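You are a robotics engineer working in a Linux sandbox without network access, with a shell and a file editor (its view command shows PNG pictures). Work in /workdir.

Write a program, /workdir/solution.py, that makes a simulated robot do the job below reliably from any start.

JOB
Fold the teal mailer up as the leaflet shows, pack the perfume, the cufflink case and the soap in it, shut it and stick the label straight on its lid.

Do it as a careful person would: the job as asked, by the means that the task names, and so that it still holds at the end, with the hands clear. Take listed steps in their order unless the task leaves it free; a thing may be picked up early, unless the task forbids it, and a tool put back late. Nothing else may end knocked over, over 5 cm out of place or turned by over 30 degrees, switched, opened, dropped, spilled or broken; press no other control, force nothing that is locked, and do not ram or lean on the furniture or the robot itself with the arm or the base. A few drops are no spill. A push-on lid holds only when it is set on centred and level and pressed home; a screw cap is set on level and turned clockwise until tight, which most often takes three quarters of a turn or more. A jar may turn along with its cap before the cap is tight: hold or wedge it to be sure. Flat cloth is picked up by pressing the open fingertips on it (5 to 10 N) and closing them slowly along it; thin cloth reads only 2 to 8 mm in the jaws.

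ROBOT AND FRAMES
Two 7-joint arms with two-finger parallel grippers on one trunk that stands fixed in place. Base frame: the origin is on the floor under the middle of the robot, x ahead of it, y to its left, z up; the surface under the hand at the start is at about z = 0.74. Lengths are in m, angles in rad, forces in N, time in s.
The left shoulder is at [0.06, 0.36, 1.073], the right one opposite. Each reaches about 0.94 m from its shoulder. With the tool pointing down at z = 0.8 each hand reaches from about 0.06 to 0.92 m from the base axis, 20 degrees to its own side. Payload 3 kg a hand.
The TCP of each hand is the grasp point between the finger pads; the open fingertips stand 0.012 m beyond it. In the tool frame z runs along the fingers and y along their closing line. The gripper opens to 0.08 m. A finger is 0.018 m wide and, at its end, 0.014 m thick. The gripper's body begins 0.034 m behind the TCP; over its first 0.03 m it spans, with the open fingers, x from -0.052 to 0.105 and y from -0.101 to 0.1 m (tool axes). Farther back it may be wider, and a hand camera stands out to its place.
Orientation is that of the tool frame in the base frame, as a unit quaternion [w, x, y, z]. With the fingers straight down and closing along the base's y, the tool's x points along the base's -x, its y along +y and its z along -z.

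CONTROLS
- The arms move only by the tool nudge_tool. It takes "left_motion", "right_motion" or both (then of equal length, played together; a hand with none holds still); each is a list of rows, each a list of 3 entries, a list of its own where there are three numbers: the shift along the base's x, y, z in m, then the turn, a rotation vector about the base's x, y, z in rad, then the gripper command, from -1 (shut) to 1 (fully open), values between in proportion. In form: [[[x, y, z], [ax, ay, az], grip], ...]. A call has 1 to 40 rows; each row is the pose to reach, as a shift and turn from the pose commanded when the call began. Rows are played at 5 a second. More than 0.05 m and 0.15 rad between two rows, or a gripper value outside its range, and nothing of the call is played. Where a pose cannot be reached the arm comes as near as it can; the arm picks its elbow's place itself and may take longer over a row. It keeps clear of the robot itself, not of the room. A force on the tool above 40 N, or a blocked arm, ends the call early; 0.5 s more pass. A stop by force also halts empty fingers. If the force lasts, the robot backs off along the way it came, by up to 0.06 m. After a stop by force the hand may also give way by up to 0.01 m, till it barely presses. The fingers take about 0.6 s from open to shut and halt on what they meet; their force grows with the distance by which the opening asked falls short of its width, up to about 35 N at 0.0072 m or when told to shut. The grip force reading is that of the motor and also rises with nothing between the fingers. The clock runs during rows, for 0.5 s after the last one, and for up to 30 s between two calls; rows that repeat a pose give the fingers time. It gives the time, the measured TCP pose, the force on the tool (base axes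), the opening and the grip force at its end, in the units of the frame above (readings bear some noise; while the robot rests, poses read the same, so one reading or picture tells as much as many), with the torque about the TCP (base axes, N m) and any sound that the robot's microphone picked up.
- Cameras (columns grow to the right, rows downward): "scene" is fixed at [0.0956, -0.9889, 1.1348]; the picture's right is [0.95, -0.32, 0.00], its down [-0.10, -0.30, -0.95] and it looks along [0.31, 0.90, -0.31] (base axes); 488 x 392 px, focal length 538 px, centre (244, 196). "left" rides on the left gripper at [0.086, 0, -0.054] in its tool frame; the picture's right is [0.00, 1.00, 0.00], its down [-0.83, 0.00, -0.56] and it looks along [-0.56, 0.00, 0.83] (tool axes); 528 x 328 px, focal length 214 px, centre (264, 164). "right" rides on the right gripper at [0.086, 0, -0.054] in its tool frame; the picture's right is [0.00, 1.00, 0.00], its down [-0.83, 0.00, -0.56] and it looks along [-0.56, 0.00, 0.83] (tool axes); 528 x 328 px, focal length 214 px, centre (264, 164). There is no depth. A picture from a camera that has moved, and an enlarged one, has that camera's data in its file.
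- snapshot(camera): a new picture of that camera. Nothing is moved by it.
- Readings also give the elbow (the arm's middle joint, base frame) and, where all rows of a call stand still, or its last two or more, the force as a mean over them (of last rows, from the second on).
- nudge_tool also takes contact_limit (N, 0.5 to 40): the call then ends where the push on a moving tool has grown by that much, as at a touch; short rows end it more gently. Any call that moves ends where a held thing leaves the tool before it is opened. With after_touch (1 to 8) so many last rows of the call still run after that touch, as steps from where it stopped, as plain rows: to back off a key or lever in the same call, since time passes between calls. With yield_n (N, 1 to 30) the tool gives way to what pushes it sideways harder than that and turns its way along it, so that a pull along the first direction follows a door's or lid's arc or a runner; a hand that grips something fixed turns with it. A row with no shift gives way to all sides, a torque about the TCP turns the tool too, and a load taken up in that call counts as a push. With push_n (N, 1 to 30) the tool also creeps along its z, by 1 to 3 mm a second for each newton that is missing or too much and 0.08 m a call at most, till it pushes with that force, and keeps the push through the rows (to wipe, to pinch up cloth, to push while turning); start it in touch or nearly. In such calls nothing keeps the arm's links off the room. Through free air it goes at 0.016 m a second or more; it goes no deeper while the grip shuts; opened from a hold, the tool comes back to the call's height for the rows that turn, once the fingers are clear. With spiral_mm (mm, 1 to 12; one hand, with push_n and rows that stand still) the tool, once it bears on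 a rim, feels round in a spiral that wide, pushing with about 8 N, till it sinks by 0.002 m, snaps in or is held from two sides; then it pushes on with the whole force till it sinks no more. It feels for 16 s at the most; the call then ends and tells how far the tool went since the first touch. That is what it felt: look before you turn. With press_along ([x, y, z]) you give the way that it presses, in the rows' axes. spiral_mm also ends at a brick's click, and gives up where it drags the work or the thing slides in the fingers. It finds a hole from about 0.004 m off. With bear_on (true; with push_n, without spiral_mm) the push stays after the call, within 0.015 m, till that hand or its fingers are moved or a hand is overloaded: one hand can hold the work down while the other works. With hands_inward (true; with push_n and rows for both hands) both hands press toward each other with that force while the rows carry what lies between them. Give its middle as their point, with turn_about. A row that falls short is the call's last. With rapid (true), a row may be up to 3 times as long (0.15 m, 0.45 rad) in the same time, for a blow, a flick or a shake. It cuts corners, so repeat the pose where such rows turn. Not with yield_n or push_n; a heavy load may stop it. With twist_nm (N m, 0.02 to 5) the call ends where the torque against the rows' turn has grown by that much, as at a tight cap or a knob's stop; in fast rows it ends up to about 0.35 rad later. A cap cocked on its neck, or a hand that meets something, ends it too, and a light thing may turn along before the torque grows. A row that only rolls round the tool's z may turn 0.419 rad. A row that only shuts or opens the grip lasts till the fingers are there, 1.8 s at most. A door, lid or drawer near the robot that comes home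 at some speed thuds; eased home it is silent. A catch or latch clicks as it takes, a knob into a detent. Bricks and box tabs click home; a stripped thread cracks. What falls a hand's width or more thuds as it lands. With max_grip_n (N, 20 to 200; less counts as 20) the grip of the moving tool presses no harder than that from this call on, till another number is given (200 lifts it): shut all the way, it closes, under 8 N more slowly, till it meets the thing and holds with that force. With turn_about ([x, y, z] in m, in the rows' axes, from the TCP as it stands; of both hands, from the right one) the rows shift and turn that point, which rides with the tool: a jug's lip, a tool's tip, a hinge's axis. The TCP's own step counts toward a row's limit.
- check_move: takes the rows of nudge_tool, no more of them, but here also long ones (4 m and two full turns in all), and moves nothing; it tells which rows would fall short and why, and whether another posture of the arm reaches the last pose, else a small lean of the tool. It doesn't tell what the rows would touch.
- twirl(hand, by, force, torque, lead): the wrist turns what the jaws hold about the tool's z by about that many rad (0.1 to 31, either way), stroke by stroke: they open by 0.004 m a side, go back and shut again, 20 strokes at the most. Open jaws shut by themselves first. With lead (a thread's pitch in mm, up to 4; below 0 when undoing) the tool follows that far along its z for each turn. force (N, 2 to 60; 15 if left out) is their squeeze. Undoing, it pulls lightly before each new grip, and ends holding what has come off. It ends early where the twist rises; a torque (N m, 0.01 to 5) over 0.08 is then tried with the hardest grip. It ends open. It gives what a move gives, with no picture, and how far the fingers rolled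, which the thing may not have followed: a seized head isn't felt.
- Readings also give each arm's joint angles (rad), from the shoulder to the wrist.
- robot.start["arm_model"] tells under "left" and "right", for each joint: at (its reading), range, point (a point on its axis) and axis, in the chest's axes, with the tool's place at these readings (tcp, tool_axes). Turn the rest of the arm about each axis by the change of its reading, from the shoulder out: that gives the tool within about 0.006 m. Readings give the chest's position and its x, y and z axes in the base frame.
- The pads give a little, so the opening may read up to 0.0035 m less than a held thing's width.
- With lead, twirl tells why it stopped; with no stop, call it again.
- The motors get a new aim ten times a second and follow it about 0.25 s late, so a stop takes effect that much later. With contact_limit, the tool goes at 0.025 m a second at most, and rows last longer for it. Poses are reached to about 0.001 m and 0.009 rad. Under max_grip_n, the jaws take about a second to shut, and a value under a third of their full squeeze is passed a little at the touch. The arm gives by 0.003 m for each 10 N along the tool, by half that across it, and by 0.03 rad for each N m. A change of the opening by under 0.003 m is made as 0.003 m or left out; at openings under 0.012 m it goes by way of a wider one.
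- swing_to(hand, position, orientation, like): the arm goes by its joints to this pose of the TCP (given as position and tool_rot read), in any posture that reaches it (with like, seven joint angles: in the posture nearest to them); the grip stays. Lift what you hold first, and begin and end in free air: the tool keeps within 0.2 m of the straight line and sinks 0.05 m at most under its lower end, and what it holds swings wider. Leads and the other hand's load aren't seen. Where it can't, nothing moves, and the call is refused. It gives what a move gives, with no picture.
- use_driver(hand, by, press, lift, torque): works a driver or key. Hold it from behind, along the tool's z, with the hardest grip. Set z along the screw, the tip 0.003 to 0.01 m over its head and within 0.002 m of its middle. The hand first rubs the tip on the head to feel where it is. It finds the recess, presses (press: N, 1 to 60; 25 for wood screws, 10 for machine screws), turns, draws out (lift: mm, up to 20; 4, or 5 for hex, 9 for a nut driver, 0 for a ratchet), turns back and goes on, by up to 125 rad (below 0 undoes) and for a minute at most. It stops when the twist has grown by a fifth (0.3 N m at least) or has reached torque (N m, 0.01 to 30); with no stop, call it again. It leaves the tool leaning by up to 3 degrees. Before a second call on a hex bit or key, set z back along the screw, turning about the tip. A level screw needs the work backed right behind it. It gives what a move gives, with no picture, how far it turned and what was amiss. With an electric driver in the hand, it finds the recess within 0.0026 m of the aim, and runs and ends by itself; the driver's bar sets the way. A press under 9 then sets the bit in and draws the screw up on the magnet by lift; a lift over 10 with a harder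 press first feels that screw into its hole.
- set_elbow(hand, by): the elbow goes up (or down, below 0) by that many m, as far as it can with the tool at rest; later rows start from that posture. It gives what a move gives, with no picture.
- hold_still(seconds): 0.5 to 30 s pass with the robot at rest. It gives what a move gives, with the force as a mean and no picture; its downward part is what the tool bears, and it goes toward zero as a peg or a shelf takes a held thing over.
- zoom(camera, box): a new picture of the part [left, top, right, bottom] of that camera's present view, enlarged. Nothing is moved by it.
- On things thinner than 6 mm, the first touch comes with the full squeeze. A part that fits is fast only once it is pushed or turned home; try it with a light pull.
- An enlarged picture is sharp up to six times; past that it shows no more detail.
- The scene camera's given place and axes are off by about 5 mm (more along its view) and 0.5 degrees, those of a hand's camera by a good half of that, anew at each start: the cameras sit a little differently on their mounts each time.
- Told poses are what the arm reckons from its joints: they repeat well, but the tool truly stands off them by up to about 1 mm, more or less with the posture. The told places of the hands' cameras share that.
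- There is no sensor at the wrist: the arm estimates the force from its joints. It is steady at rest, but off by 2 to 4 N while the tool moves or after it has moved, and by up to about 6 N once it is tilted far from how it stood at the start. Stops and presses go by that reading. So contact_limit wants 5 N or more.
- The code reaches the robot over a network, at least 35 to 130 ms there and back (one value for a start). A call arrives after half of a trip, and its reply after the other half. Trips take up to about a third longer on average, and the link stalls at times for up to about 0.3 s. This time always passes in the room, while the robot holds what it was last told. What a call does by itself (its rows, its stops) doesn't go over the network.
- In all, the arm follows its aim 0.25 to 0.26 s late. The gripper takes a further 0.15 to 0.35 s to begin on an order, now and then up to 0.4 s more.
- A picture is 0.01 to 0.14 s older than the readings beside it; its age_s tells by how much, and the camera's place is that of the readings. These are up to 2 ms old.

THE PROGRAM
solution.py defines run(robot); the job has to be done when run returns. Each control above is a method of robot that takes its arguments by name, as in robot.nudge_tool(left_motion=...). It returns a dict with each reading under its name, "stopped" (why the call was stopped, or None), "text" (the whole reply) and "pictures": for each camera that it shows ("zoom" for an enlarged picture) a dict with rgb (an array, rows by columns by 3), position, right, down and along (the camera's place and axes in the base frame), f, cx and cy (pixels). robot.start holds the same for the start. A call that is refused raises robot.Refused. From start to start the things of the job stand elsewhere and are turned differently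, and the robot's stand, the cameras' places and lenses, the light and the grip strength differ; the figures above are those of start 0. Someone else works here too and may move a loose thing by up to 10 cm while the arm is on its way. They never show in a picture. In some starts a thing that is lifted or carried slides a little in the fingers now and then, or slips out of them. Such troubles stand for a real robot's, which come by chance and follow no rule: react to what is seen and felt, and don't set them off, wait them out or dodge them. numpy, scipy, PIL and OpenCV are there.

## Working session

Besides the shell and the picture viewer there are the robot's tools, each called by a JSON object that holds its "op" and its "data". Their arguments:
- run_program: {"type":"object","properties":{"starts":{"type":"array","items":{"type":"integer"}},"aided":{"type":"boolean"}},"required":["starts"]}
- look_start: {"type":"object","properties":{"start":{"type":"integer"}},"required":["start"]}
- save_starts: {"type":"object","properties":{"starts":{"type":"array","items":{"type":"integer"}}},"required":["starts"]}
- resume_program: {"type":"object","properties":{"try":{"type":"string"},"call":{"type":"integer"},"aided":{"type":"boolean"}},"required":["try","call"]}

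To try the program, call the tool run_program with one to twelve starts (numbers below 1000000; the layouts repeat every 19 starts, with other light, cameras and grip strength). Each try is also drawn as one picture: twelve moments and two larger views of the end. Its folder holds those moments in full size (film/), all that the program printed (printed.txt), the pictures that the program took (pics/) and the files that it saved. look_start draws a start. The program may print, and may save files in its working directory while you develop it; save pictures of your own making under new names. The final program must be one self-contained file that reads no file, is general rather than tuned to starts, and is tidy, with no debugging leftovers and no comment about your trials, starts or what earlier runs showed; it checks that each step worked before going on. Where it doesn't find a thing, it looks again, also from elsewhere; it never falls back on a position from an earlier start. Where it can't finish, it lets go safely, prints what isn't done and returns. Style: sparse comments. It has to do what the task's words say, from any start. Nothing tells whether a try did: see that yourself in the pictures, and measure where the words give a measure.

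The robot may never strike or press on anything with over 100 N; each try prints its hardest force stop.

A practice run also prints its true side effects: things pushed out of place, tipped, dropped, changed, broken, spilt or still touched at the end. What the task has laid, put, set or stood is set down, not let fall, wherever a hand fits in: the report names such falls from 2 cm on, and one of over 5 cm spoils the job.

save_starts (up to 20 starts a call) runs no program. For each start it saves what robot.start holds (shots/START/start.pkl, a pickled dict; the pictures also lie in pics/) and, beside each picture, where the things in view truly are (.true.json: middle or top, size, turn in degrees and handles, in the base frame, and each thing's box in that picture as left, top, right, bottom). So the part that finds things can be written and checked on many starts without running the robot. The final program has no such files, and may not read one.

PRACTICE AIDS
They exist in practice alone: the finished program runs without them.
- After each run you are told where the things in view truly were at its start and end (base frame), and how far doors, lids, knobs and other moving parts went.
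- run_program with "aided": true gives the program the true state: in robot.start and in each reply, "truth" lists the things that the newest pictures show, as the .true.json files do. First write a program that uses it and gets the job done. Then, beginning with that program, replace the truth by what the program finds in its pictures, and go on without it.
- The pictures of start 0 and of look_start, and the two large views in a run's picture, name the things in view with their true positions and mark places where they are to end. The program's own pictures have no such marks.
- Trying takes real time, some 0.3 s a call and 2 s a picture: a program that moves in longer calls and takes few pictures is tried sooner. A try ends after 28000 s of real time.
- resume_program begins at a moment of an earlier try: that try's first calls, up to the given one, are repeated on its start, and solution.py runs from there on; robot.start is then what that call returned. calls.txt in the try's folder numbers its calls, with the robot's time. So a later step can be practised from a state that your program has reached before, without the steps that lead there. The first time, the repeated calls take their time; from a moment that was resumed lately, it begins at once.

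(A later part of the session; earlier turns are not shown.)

View /workdir/runs/095_start148/film.png

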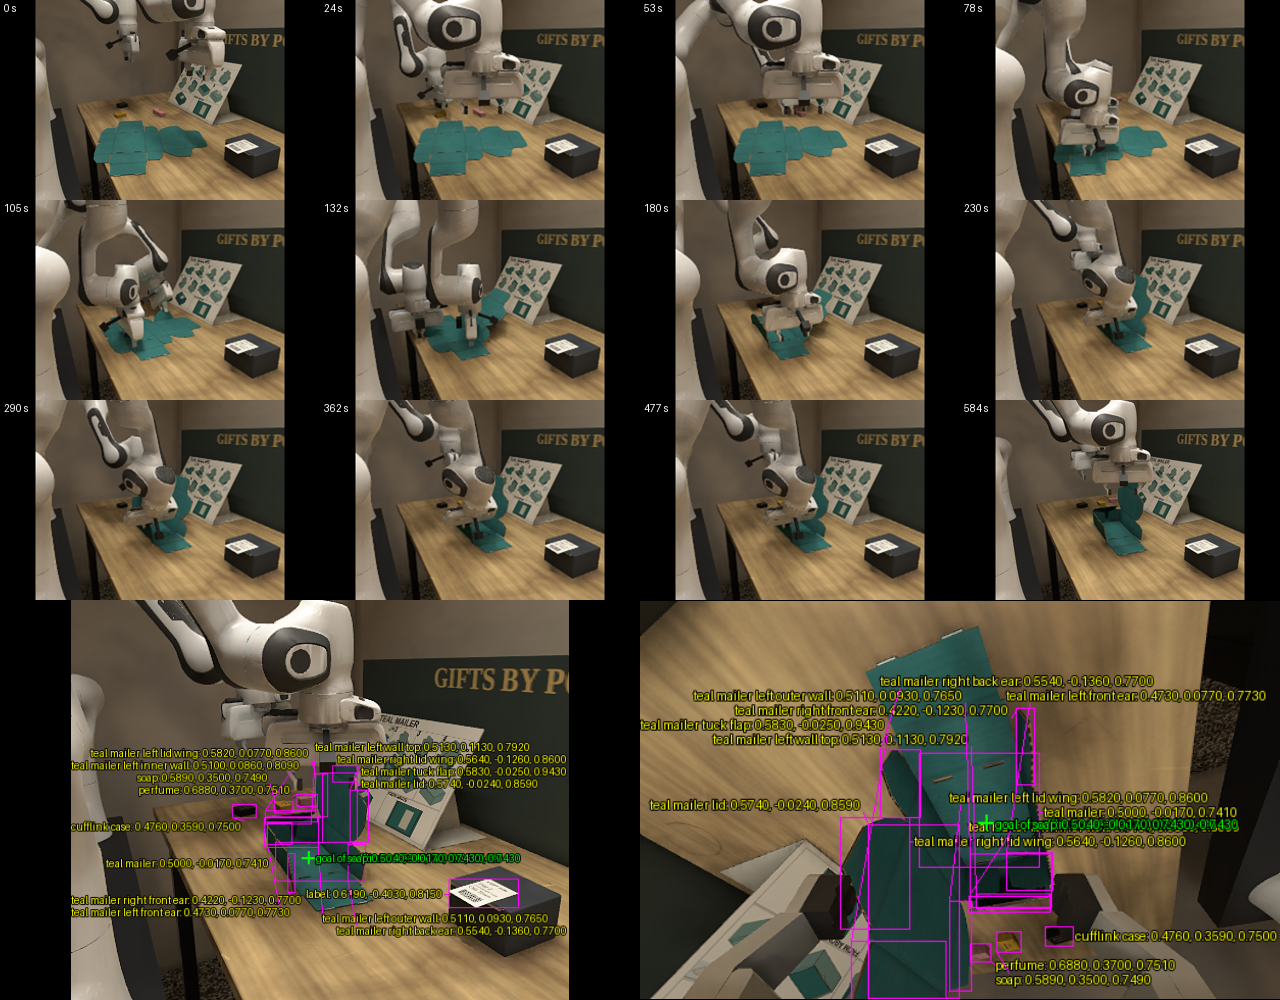

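```bash
cd /workdir && wc -l src/* && cat src/g_job.py
```

```text
  122 src/a_head.py
  192 src/b_shapes.py
  238 src/c_see.py
  220 src/d_arms.py
  327 src/e_steps.py
  138 src/f_plan.py
  487 src/g_job.py
 1724 total


class Good(Block):
    """One of the things to pack, with its place in the mailer and how far off its middle it is gripped."""

    def __init__(self, name, tint, size, berth, offset=0):
        super().__init__(name, tint, size)
        self.berth, self.offset = berth, offset
        self.cams, self.packing_cams = range(0, 360, 90 if size[0] < 60 else 180), (-90 - berth[2], 90 - berth[2])

    def width(self, cam):
        return self.size[1 - round(cam / 90) % 2]

    def grip(self, state, cam, tips=None):
        z = self.size[2] - 12 if tips is None else tips
        return place(state).pose((0, 0, z), down(cam, 0.8 * self.offset, cam), self.width(cam) + 18, (-self.offset, 0, 0))


class Job:
    def __init__(self, robot):
        self.robot, self.arms, self.cameras = robot, Arms(robot), {h: Camera() for h in HANDS}
        self.mailer, self.label = Mailer(), Block("label", "white", (56, 84, 0), 75)
        self.goods = [Good("perfume", "pink", (80, 30, 22), (-36, 3, 90), 6),
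                      Good("cufflink case", "black", (50, 40, 20), (23, 22, 0), 12),
                      Good("soap", "yellow", (52, 36, 18), (23, -24, 0))]
        self.room, self.stages, self.swath, self.pictures = None, {}, None, []
        self.pinching, self.alarms = None, {}

    # Seeing

    def picture(self, hand):
        hulls = [P for h in HANDS for P in hand_hulls(self.arms.measured(h))[4 * (h == hand):]]
        return Picture(self.robot.snapshot(camera=hand)["pictures"][hand], self.cameras[hand], hulls)

    def views(self, poses):
        self.arms.visit(poses)
        return [self.picture(h) for h in poses]

    def lookout(self, hand, ahead=460, aside=240, cam=-90, lean=10):
        return place((0, 0, -90), SIDE[hand]).pose((aside, ahead, 340), down(cam, lean, 90), 80)

    def find(self, block, pictures, allowed=True):
        view = overhead(pictures, block.tint, block.foot + 0.6 * block.size[2])
        state, match = search(view, ringed([rectangle(*block.size[:2])], 12), range(-180, 0, 6), allowed)
        if match < 0.38:
            return False
        state, share = max((fit(block, state + (0, 0, turn), pictures) for turn in (0, 45, 90, -45)), key=lambda f: f[1])
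        if share > 0.4:
            block.state = np.r_[state[:2], wrap(state[2] + 90, 180) - 90]
        return share > 0.4

    def reachable(self, hand):
        """The part of the table on which a hand's things can be: the goods at the left, the label at the right."""
        shoulder, inside = self.arms.chain[hand].point[0], self.room.inside(grid(0))
        if hand == "right":
            return around(shoulder, 700) & (inside > 40) & (GRID_Y < -170)
        return around(shoulder, 780) & (inside > 0)

    def survey(self):
        outline = ringed([p[3] for p in self.mailer.panels.values()], 25)
        for ahead, aside in ((460, 240), (380, 290), (520, 200), (440, 260)):
            for camera in self.cameras.values():
                camera.mount = np.zeros(6)
            wide = self.views({h: self.lookout(h, ahead, aside) for h in HANDS})
            across = self.views({h: self.lookout(h, ahead + 20, aside, 0, 0) for h in HANDS})
            self.mailer.state[:3], match = search(overhead(across, "teal", CARD), outline, range(-180, 180, 4))
            if match < 0.4:
                continue
            near = self.views({h: ready(self.stand(), h) for h in HANDS})
            if calibrate(self.mailer, wide + across + near) < 0.65:
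                continue
            *lines, match = table_lines(wide + across)
            self.room = Room(*lines, self.label)
            if (match > 0.25 and self.find(self.label, wide[1:], self.reachable("right"))
                    and all(self.find(good, [wide[0], across[0]], self.reachable("left")) for good in self.goods)):
                with suppress(Stopped):
                    self.sight(self.label, "right")
                return
        raise Trouble("the mailer, the goods and the label were not all found")

    def stand(self):
        """Where the mailer's frame would be if the blank were turned about its middle to face the robot."""
        return Frame(self.mailer.frame().world((0, 50, 0)) - (50, 0, 0), -90)

    def mailer_views(self, stand, higher):
        free = [h for h in HANDS if h != self.pinching]
        pictures = self.views({h: ready(stand, h).up(higher) for h in free})
        for hand in free if self.mailer["front"] > 20 else ():
            pictures += self.views({hand: peek(stand, hand, self.mailer["lid"] > 60).up(higher)})
            self.arms.visit({hand: ready(stand, hand).up(higher)})
        return pictures

    def look(self, **expected):
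        """Measures the mailer with the free hands' cameras; expected gives the panels that have just been folded."""
        m = self.mailer
        before, sweeps = m.state[3:].copy(), [(name, range(angle, -1, -15)) for name, angle in expected.items()]
        for name, angle in expected.items():
            m[name] = angle
        for higher in (0, 0, 90, 0):
            stand = self.stand()
            try:
                pictures = self.mailer_views(stand, higher)
            except Stopped:
                self.withdraw()
                continue
            guesses = [m.state] + [np.r_[m.state[:3], before]] * bool(expected)
            state = max((settle(m, guess, pictures, sweeps) for guess in guesses), key=lambda s: overlap(m, s, pictures)[0])
            state = recheck(m, fit(m, state, pictures, m.loose(state), (6, 4))[0], pictures, expected)
            state, share = fit(m, state, pictures, m.loose(state), (4, 2.5))
            score, area = overlap(m, state, pictures)
            if share > 0.5 and score > 0.25 * area:
                m.state = state
                m["lid"] = min(m["lid"], 90)
                if not higher and np.linalg.norm(self.stand().o - stand.o) < 45:
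                    self.pictures = pictures
                    return
        raise Trouble("the mailer cannot be made out")

    def sight(self, block, hand="left"):
        """Measures a thing from close above; looks round for it if it is not where it was."""
        def seen_from(q, allowed):
            q = self.arms.uncramped(hand, q)
            while hand_gap(q, self.mailer.blocks()) < 15:
                q = q.shifted((0, -20 * SIDE[hand], 0))
            with suppress(Cramped):
                self.skirt(hand, self.arms.aloft(hand, q))
            return self.find(block, self.views({hand: q}), allowed & self.reachable(hand))

        for ahead, aside in ((460, 240), (380, 330), (520, 120), (420, 40), (460, 240), (380, 330)):
            was, cam = block.state, min((0, 90, 180, 270), key=lambda c: abs(wrap(block.state[2] + c - 175)))
            if not seen_from(place(was).pose((10 * cosd(cam), 10 * sind(cam), 115 + block.foot), down(cam), 80), around(was, 130)):
                seen_from(self.lookout(hand, ahead, aside), True)
            elif np.linalg.norm((block.state - was)[:2]) < 25:
                return
        raise Trouble(f"the {block.name} cannot be found")

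    def confirm(self, thing, hand, least):
        """Checks that a thing is still in its place; each alarm in a row makes the check more lenient."""
        state, share = fit(thing, thing.state, [self.picture(hand)])
        alarms = self.alarms.pop(thing, 0)
        if share < least * 0.7 ** alarms or np.abs(state - thing.state).max() > 6 * 2 ** alarms:
            self.alarms[thing] = alarms + 1
            raise Stopped(f"the {thing.name} is not where it was")

    def skirt(self, hand, goal, **options):
        """Takes a hand to a pose, out to its own side as far as it takes to clear the mailer, and round the leaflet."""
        def clearance(way):
            poses = [q for a, b in zip(way, way[1:]) for q in route(hand, a, b)]
            return min(12, *(self.room.gap(filled(hand_hulls(q)), self.mailer.blocks()).min() for q in poses))

        ends, out = (self.arms.aim[hand], goal), np.array((0, -SIDE[hand], 0))
        for lane in min(q.p @ out for q in ends) + np.arange(0, 250, 25):
            way = [q.shifted(out * max(0, lane - q.p @ out)) for q in ends]
            if all(hand_gap(q, self.mailer.blocks()) > 12 for q in route(hand, *way)):
                break
        near, far = sorted(way, key=lambda q: q.p[0])
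        detour = [way[0], self.arms.uncramped(hand, far.shifted((near.p[0] - far.p[0], 0, 0))), way[1]]
        self.arms.go({hand: (detour if clearance(detour) > clearance(way) + 3 else way) + [goal]}, **options)

    # Making room

    def plan(self):
        def body(angles):
            m = Mailer()
            m.state[2] = -90
            for name in m.panels:
                m[name] = angles.get(name, angles.get(name.split()[-1], 0))
            return m.rim(m.state)[0]

        def side(s):
            return [(lambda arms, F: pinch_wall(arms, F, F), s), (fold_ears, s), (curl_side, s),
                    (lambda arms, F: lock_side(arms, F, s < 0), s)]

        def labelling(arms, F):
            show_label(arms, label_place(F))
            lay_label(arms, label_place(F))

        walls, box = {"front": 90, "back": 90}, {"front": 90, "back": 90, "ear": 90, "outer": 90, "top": 90, "inner": 90}
        half = walls | {"left " + name: 90 for name in ("front ear", "back ear", "outer", "top", "inner")}
        finish = [(fold_wing, 1), (fold_wing, -1), (shut_lid, -1), (labelling, 1)]
        near, edge = self.mailer.state, self.room.front
        for name, steps, angles, *limits in (
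                ("lift", [(lift_back, -1)], {}, edge + 25, 475, (420, 0)),
                ("front", [(fold_front, -1)], {"back": 40}, max(edge + 130, 380), 640, (470, 0)),
                ("back", [(fold_back, -1)], {"back": 35, "front": 85}, edge + 50, 535, (470, 0)),
                ("left", side(-1), walls | {"back": 62}, edge + 70, 640, (520, 0)),
                ("right", side(1), half, edge + 70, 640, (520, 20)),
                ("finish", finish, box, edge + 70, 600, (500, 0)),
                ("aside", side(-1)[:1], box, edge + 70, 600, (500, -130))):
            self.stages[name] = Stage(self.room, steps, body(angles), *limits)
            near = self.stages[name].choose(near)

    def needed(self):
        """Points that the mailer and the hands will sweep low over the table."""
        slide, state = Slide(self.room, self.mailer, self.stages["lift"].spot, []), self.mailer.state.copy()
        P = [s.cloud + (*s.spot[:2], 0) for s in self.stages.values()]
        P.append(place(self.stages["finish"].spot).world(np.mgrid[-200:200:14, -110:300:14, :1].reshape(3, -1).T))
        for _ in range(8):
            if not self.stages["lift"].suits(state):
                way = slide.stroke(state)[-1] - state[:3]
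                for _ in range(5):
                    state[:3] += np.r_[way[:2], wrap(way[2])] / 5
                    P.append(self.mailer.rim(state)[0])
        P = underside(np.vstack(P))
        return P[P[:, 2] < TABLE + 45]

    def others(self, good):
        return [g for g in self.goods if g is not good and not g.foot] + self.mailer.blocks()

    def best_grip(self, good, cams):
        """The azimuth at which a good is best gripped, and the room that the hand then has."""
        rooms = [self.room.gap(filled(hand_hulls(good.grip(good.state, cam))), self.others(good)).min() for cam in cams]
        return max(zip(cams, rooms), key=lambda c: min(c[1], 12) - 4 * (wrap(good.state[2] + c[0] - 165) / 100) ** 4)

    def in_way(self, good):
        cramped = np.linalg.norm((good.state - self.arms.chain["left"].point[0])[:2]) < 330
        return cramped or good.gap(self.swath).min() < 22 or self.best_grip(good, good.packing_cams)[1] < 8

    def parking_place(self, good):
        shoulder, others, yaw = self.arms.chain["left"].point[0, :2], self.others(good), good.berth[2] - 90
        hands = [P for cam in (90, 180) if (cam - yaw) % 360 in good.cams for P in hand_hulls(good.grip((0, 0, yaw), cam - yaw))]
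        cloud = np.vstack([underside(filled(hands)), good.rim((0, 0, yaw))[0]])

        def cost(state):
            return (crowding(good.gap(self.swath, state).min(), 45) + 3 * crowding(self.room.inside(good.rim(state)[0]).min(), 30)
                    + 3 * crowding(self.room.gap(cloud + (*state[:2], 0), others).min(), 28)
                    + 0.2 * np.linalg.norm((state - good.state)[:2]) + crowding(np.linalg.norm(state[:2] - shoulder), 360) / 4)

        return min((np.array((x, y, yaw)) for x in np.arange(self.room.front + 45, 730, 20)
                    for y in np.arange(self.room.left - 42, 140, -20)), key=cost)

    def clear_space(self):
        """Sets aside the goods that lie where the mailer or the hands have to go."""
        self.swath = self.needed()
        for _ in range(3):
            for good in sorted(self.goods, key=lambda g: -g.state[1]):
                if self.in_way(good):
                    self.retry(f"the {good.name} is in the way", lambda: self.park(good), 8)
            before, pictures = [g.state for g in self.goods], self.views({"left": self.lookout("left")})
            for good in self.goods:
                self.find(good, pictures, self.reachable("left") & around(good.state, 130))
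            if all(np.linalg.norm((g.state - was)[:2]) < 15 for g, was in zip(self.goods, before)):
                return

    def slide(self, name):
        stage, slide = self.stages[name], None
        for stroke in range(14):
            if stage.suits(self.mailer.state, 90 + 15 * stroke):
                return
            slide = slide or Slide(self.room, self.mailer, stage.spot, self.goods)
            *lines, self.mailer.state[:3] = slide.stroke(self.mailer.state)
            try:
                shove(self.arms, *lines)
            except Stopped:
                self.withdraw()
            self.look()
        raise Trouble("the blank does not slide into place")

    def pinch(self, side, name):
        """Has the holding hand take the front wall and tow the mailer to a stage's spot."""
        F, stage = self.mailer.frame(side), self.stages[name]
        if not stage.suits(self.mailer.state, 20):
            self.mailer.state[:3] = stage.spot
        pinch_wall(self.arms, F, self.mailer.frame(side))
        self.pinching = roles(F)[1]
        self.mailer["front"] = 90
        self.look()
        grip = wall_grip(self.mailer.frame(side))
        if not self.pinching or np.linalg.norm((grip.p - self.arms.aim[self.pinching].p)[:2]) > 12:
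            raise Stopped("the front wall is not between the fingers")

    # Trying

    def withdraw(self):
        """Both hands let go and draw back."""
        if self.arms.carrying and self.arms.measured("left").w > 12:
            with suppress(Stopped):
                self.arms.move({"left": self.arms.aim["left"].up(TABLE + 18 - self.arms.aim["left"].p[2])}, 3, contact_limit=8)
        self.pinching, self.arms.carrying = None, False
        for hand in HANDS * 2:
            q = self.arms.aim[hand].jaws(min(80, self.arms.measured(hand).w + 24))
            if q.p[2] < TABLE + 190 or q.w < 80:
                back = q.shifted(-65 * q.R[:, 2])
                with suppress(Stopped):
                    self.arms.move({hand: [q, q, back, back.up(max(10, TABLE + 200 - back.p[2])).jaws(80)]}, 15, max_grip_n=200)

    def retry(self, failure, attempt, tries=5):
        for _ in range(tries):
            try:
                if attempt():
                    return
            except Stopped:
                self.withdraw()
                self.look()
        raise Trouble(failure)

    def fold(self, step, side, stage, angles, held=False):
        """Plays a step until the pictures show its panels folded; angles gives the usual and the least for each."""
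        m = self.mailer

        def attempt():
            if held and not self.pinching:
                self.pinch(side, stage)
            elif not held:
                self.bring(stage)
            try:
                step(self.arms, m.frame(side))
                if self.pinching and self.arms.aim[self.pinching].p[2] > TABLE + 80:
                    self.pinching = None
            except Stopped:
                self.withdraw()
            self.look(**{name: usual for name, (usual, _) in angles.items()})
            return all(m[name] >= least for name, (_, least) in angles.items() if least)

        self.retry(f"the mailer's {next(iter(angles))} would not fold", attempt)

    def bring(self, name, leeway=150):
        stage = self.stages[name]
        if self.mailer["front"] < 60:
            self.slide(name)
        elif not stage.suits(self.mailer.state, leeway, 2) and self.mailer["lid"] < 20:
            self.tow(name)

    def tow(self, name):
        self.pinch(-1, name)
        free_wall(self.arms, self.mailer.frame(-1))
        self.pinching = None
        self.look()

    # The job

    def fold_up(self):
        self.survey()
        self.plan()
        self.clear_space()
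        self.look()
        self.fold(lambda arms, F: lift_back(arms, F, max(0, self.mailer["back"])), -1, "lift", {"back": (43, 33), "left wing": (15, 0)})
        self.fold(fold_front, -1, "front", {"front": (85, 75)})
        self.fold(fold_back, -1, "back", {"back": (78, 62)})
        for hand, side in SIDE.items():
            self.fold(fold_ears, side, hand, {hand + " back ear": (73, 55), hand + " front ear": (73, 55)}, held=True)
            self.fold(curl_side, side, hand, {hand + " outer": (44, 27), hand + " inner": (28, 0)}, held=True)
            self.lock(hand, side)

    def lock(self, hand, side):
        self.fold(lambda arms, F: lock_side(arms, F, side < 0), side, hand,
                  {hand + " outer": (90, 81), hand + " top": (79, 0), hand + " inner": (101, 0), "back": (89, 80)}, held=True)
        self.mailer.lock(hand)

    def pick(self, good, cams, bound_for):
        """Picks a good off the table, and gives the azimuth of the grip."""
        cam = self.best_grip(good, cams)[0]
        grip = good.grip(good.state, cam)
        self.arms.visit({"right": ready(self.stand(), "right").shifted((0, -80, 0))})
        self.skirt("left", grip.up(42))
        self.arms.prepare("left", [grip, Pose((*bound_for[:2], TABLE + 50), grip.R)])
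        self.confirm(good, "left", 0.6)
        self.arms.move({"left": grip}, 5, contact_limit=8)
        self.arms.move({"left": grip.jaws(0)}, max_grip_n=25)
        self.arms.carrying = True
        self.check_grip(good, cam)
        self.arms.move({"left": grip.jaws(0).up(28)}, 15)
        return cam

    def check_grip(self, good, cam):
        if abs(self.arms.measured("left").w - good.width(cam) + 1) > 5:
            raise Stopped(f"the {good.name} is not between the fingers")

    def set_down(self, q, opening):
        with suppress(Stopped):
            self.arms.move({"left": [q.jaws(0).up(z) for z in (6, 3, 1, 0)]}, 5, contact_limit=8)
        self.arms.carrying, q = False, self.arms.aim["left"].jaws(opening)
        self.arms.move({"left": [q.up(z) for z in (0, 0, 8, 25, 50, 85)]}, max_grip_n=200)

    def park(self, good):
        self.sight(good)
        state = self.parking_place(good)
        if self.in_way(good) and np.linalg.norm((good.state - state)[:2]) > 15:
            cam = self.pick(good, good.cams, state)
            state[2] = wrap(state[2] + cam - 150, 180) + 150 - cam
            goal = good.grip(state, cam).up(0.5)
            self.skirt("left", goal.jaws(0).up(28), step=25)
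            self.check_grip(good, cam)
            self.set_down(goal, good.width(cam) + 12)
            good.state = state
            self.sight(good)
        return not self.in_way(good) or np.linalg.norm((good.state - state)[:2]) <= 15

    def stow(self, good):
        self.bring("finish", 40 if good is self.goods[0] else 150)
        self.sight(good)
        behind_lid = (self.mailer.frame().local(good.frame().o)[:2] > (-195, -10)).all()
        if behind_lid or self.best_grip(good, good.packing_cams)[1] < 4:
            self.skirt("left", ready(self.stand(), "left"))
            self.tow("aside")
            self.park(good)
        cam = self.pick(good, good.packing_cams, self.mailer.state)
        F, (x, y, yaw) = self.mailer.frame(), good.berth
        goal = good.grip(np.r_[F.world((x, y, 0))[:2], F.yaw + yaw], -90 - yaw, 21 + 0.15 * good.offset).jaws(0)
        beside, over = goal.shifted(F.R @ (-215 - x, -32, 0)), goal.shifted(F.R @ (0, -28, 0))
        self.skirt("left", beside.up(16), step=25)
        self.confirm(self.mailer, "right", 0.45)
        self.arms.go({"left": [beside.up(62), over.up(62), goal.up(62)]}, step=25)
        self.check_grip(good, cam)
        self.set_down(goal, good.width(cam) + 5)
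        self.arms.move({"left": [over.up(100).jaws(80), beside.up(110).jaws(80)]})

    def packed(self, good):
        """Whether the last look showed enough of a good's colour inside the mailer."""
        return max(contents(p, self.mailer.frame(), good.tint) for p in self.pictures[-2:]) > 0.35 * good.size[0] * good.size[1]

    def pack(self):
        def attempt():
            if not self.packed(good):
                self.stow(good)
                self.look()
            return self.packed(good)

        for good in self.goods:
            self.retry(f"the {good.name} could not be packed", attempt, 8)
            good.foot = CARD

    def shut(self):
        for hand in HANDS[::-1]:
            self.fold(fold_wing, SIDE[hand], "finish", {hand + " wing": (91, 75)})
        self.fold(lambda arms, F: shut_lid(arms, F, self.mailer["lid"]), -1, "finish", {"lid": (90, 85), "tuck": (90, 0)})

    def straighten(self, D):
        """Measures the label in the fingers, and turns the hand until its long edge lies level and along the lid's side."""
        held, q = HeldLabel(self.label), self.arms.aim["right"]
        guesses = [np.r_[D.world((0, y, 0))[:2], D.yaw + yaw, 105, 0, -26] for y in (0, 8) for yaw in (0, -10, 10)]
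        for _ in range(4):
            pictures = [self.picture("left")]
            state, share = max((fit(held, s, pictures, range(6), (12, 6, 4, 2.5)) for s in guesses), key=lambda f: f[1])
            if share < 0.5:
                raise Stopped("the label is not between the fingers")
            if share < 0.8:
                continue
            turn = Rot.from_rotvec(0.72 * Rot.align_vectors([D.R[:, 1]], [held.axes(state)[:, 1]])[0].as_rotvec())
            middle = q.p + turn.apply(place(state).world((0, 0, state[3])) - q.p)
            shift = D.R @ np.clip((-2, 0, 0) - D.local(middle), (-5, -12, 0), (12, 12, 0))
            q = Pose(q.p + shift, turn.as_matrix() @ q.R)
            self.arms.move({"right": q}, 6)
            if np.degrees(turn.magnitude()) < 1.5:
                return

    def apply_label(self):
        self.sight(self.label, "right")
        take_label(self.arms, self.label.frame())
        D = label_place(self.mailer.frame())
        show_label(self.arms, D)
        self.straighten(D)
        lay_label(self.arms, D)

    def stuck(self):
        """The label as the last look showed it on the lid, if it did."""
        label = Block("label", "white", self.label.size, 63)
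        return label if self.find(label, self.pictures[:2], around(self.mailer.state, 70)) else None

    def stick(self):
        def attempt():
            if not self.stuck():
                self.apply_label()
            press_label(self.arms, label_place(self.mailer.frame()))
            self.look()
            return self.stuck() and self.mailer["lid"] > 86

        self.retry("the label is not on the shut lid", attempt)
        skew = wrap(self.stuck().state[2] - self.mailer.state[2], 180)
        if abs(skew) > 5:
            raise Trouble(f"the label sits {abs(skew):.0f} degrees askew")


def label_place(F):
    return Frame(F.world((30, 2, 0)), F.yaw)


def run(robot):
    job = Job(robot)
    parts = {"fold the mailer": job.fold_up, "pack it": job.pack, "shut it": job.shut, "label it": job.stick}
    for i, part in enumerate(parts.values()):
        try:
            part()
        except Trouble as trouble:
            job.withdraw()
            print(f"Not done: {', '.join(list(parts)[i:])} ({trouble}).")
            return
```

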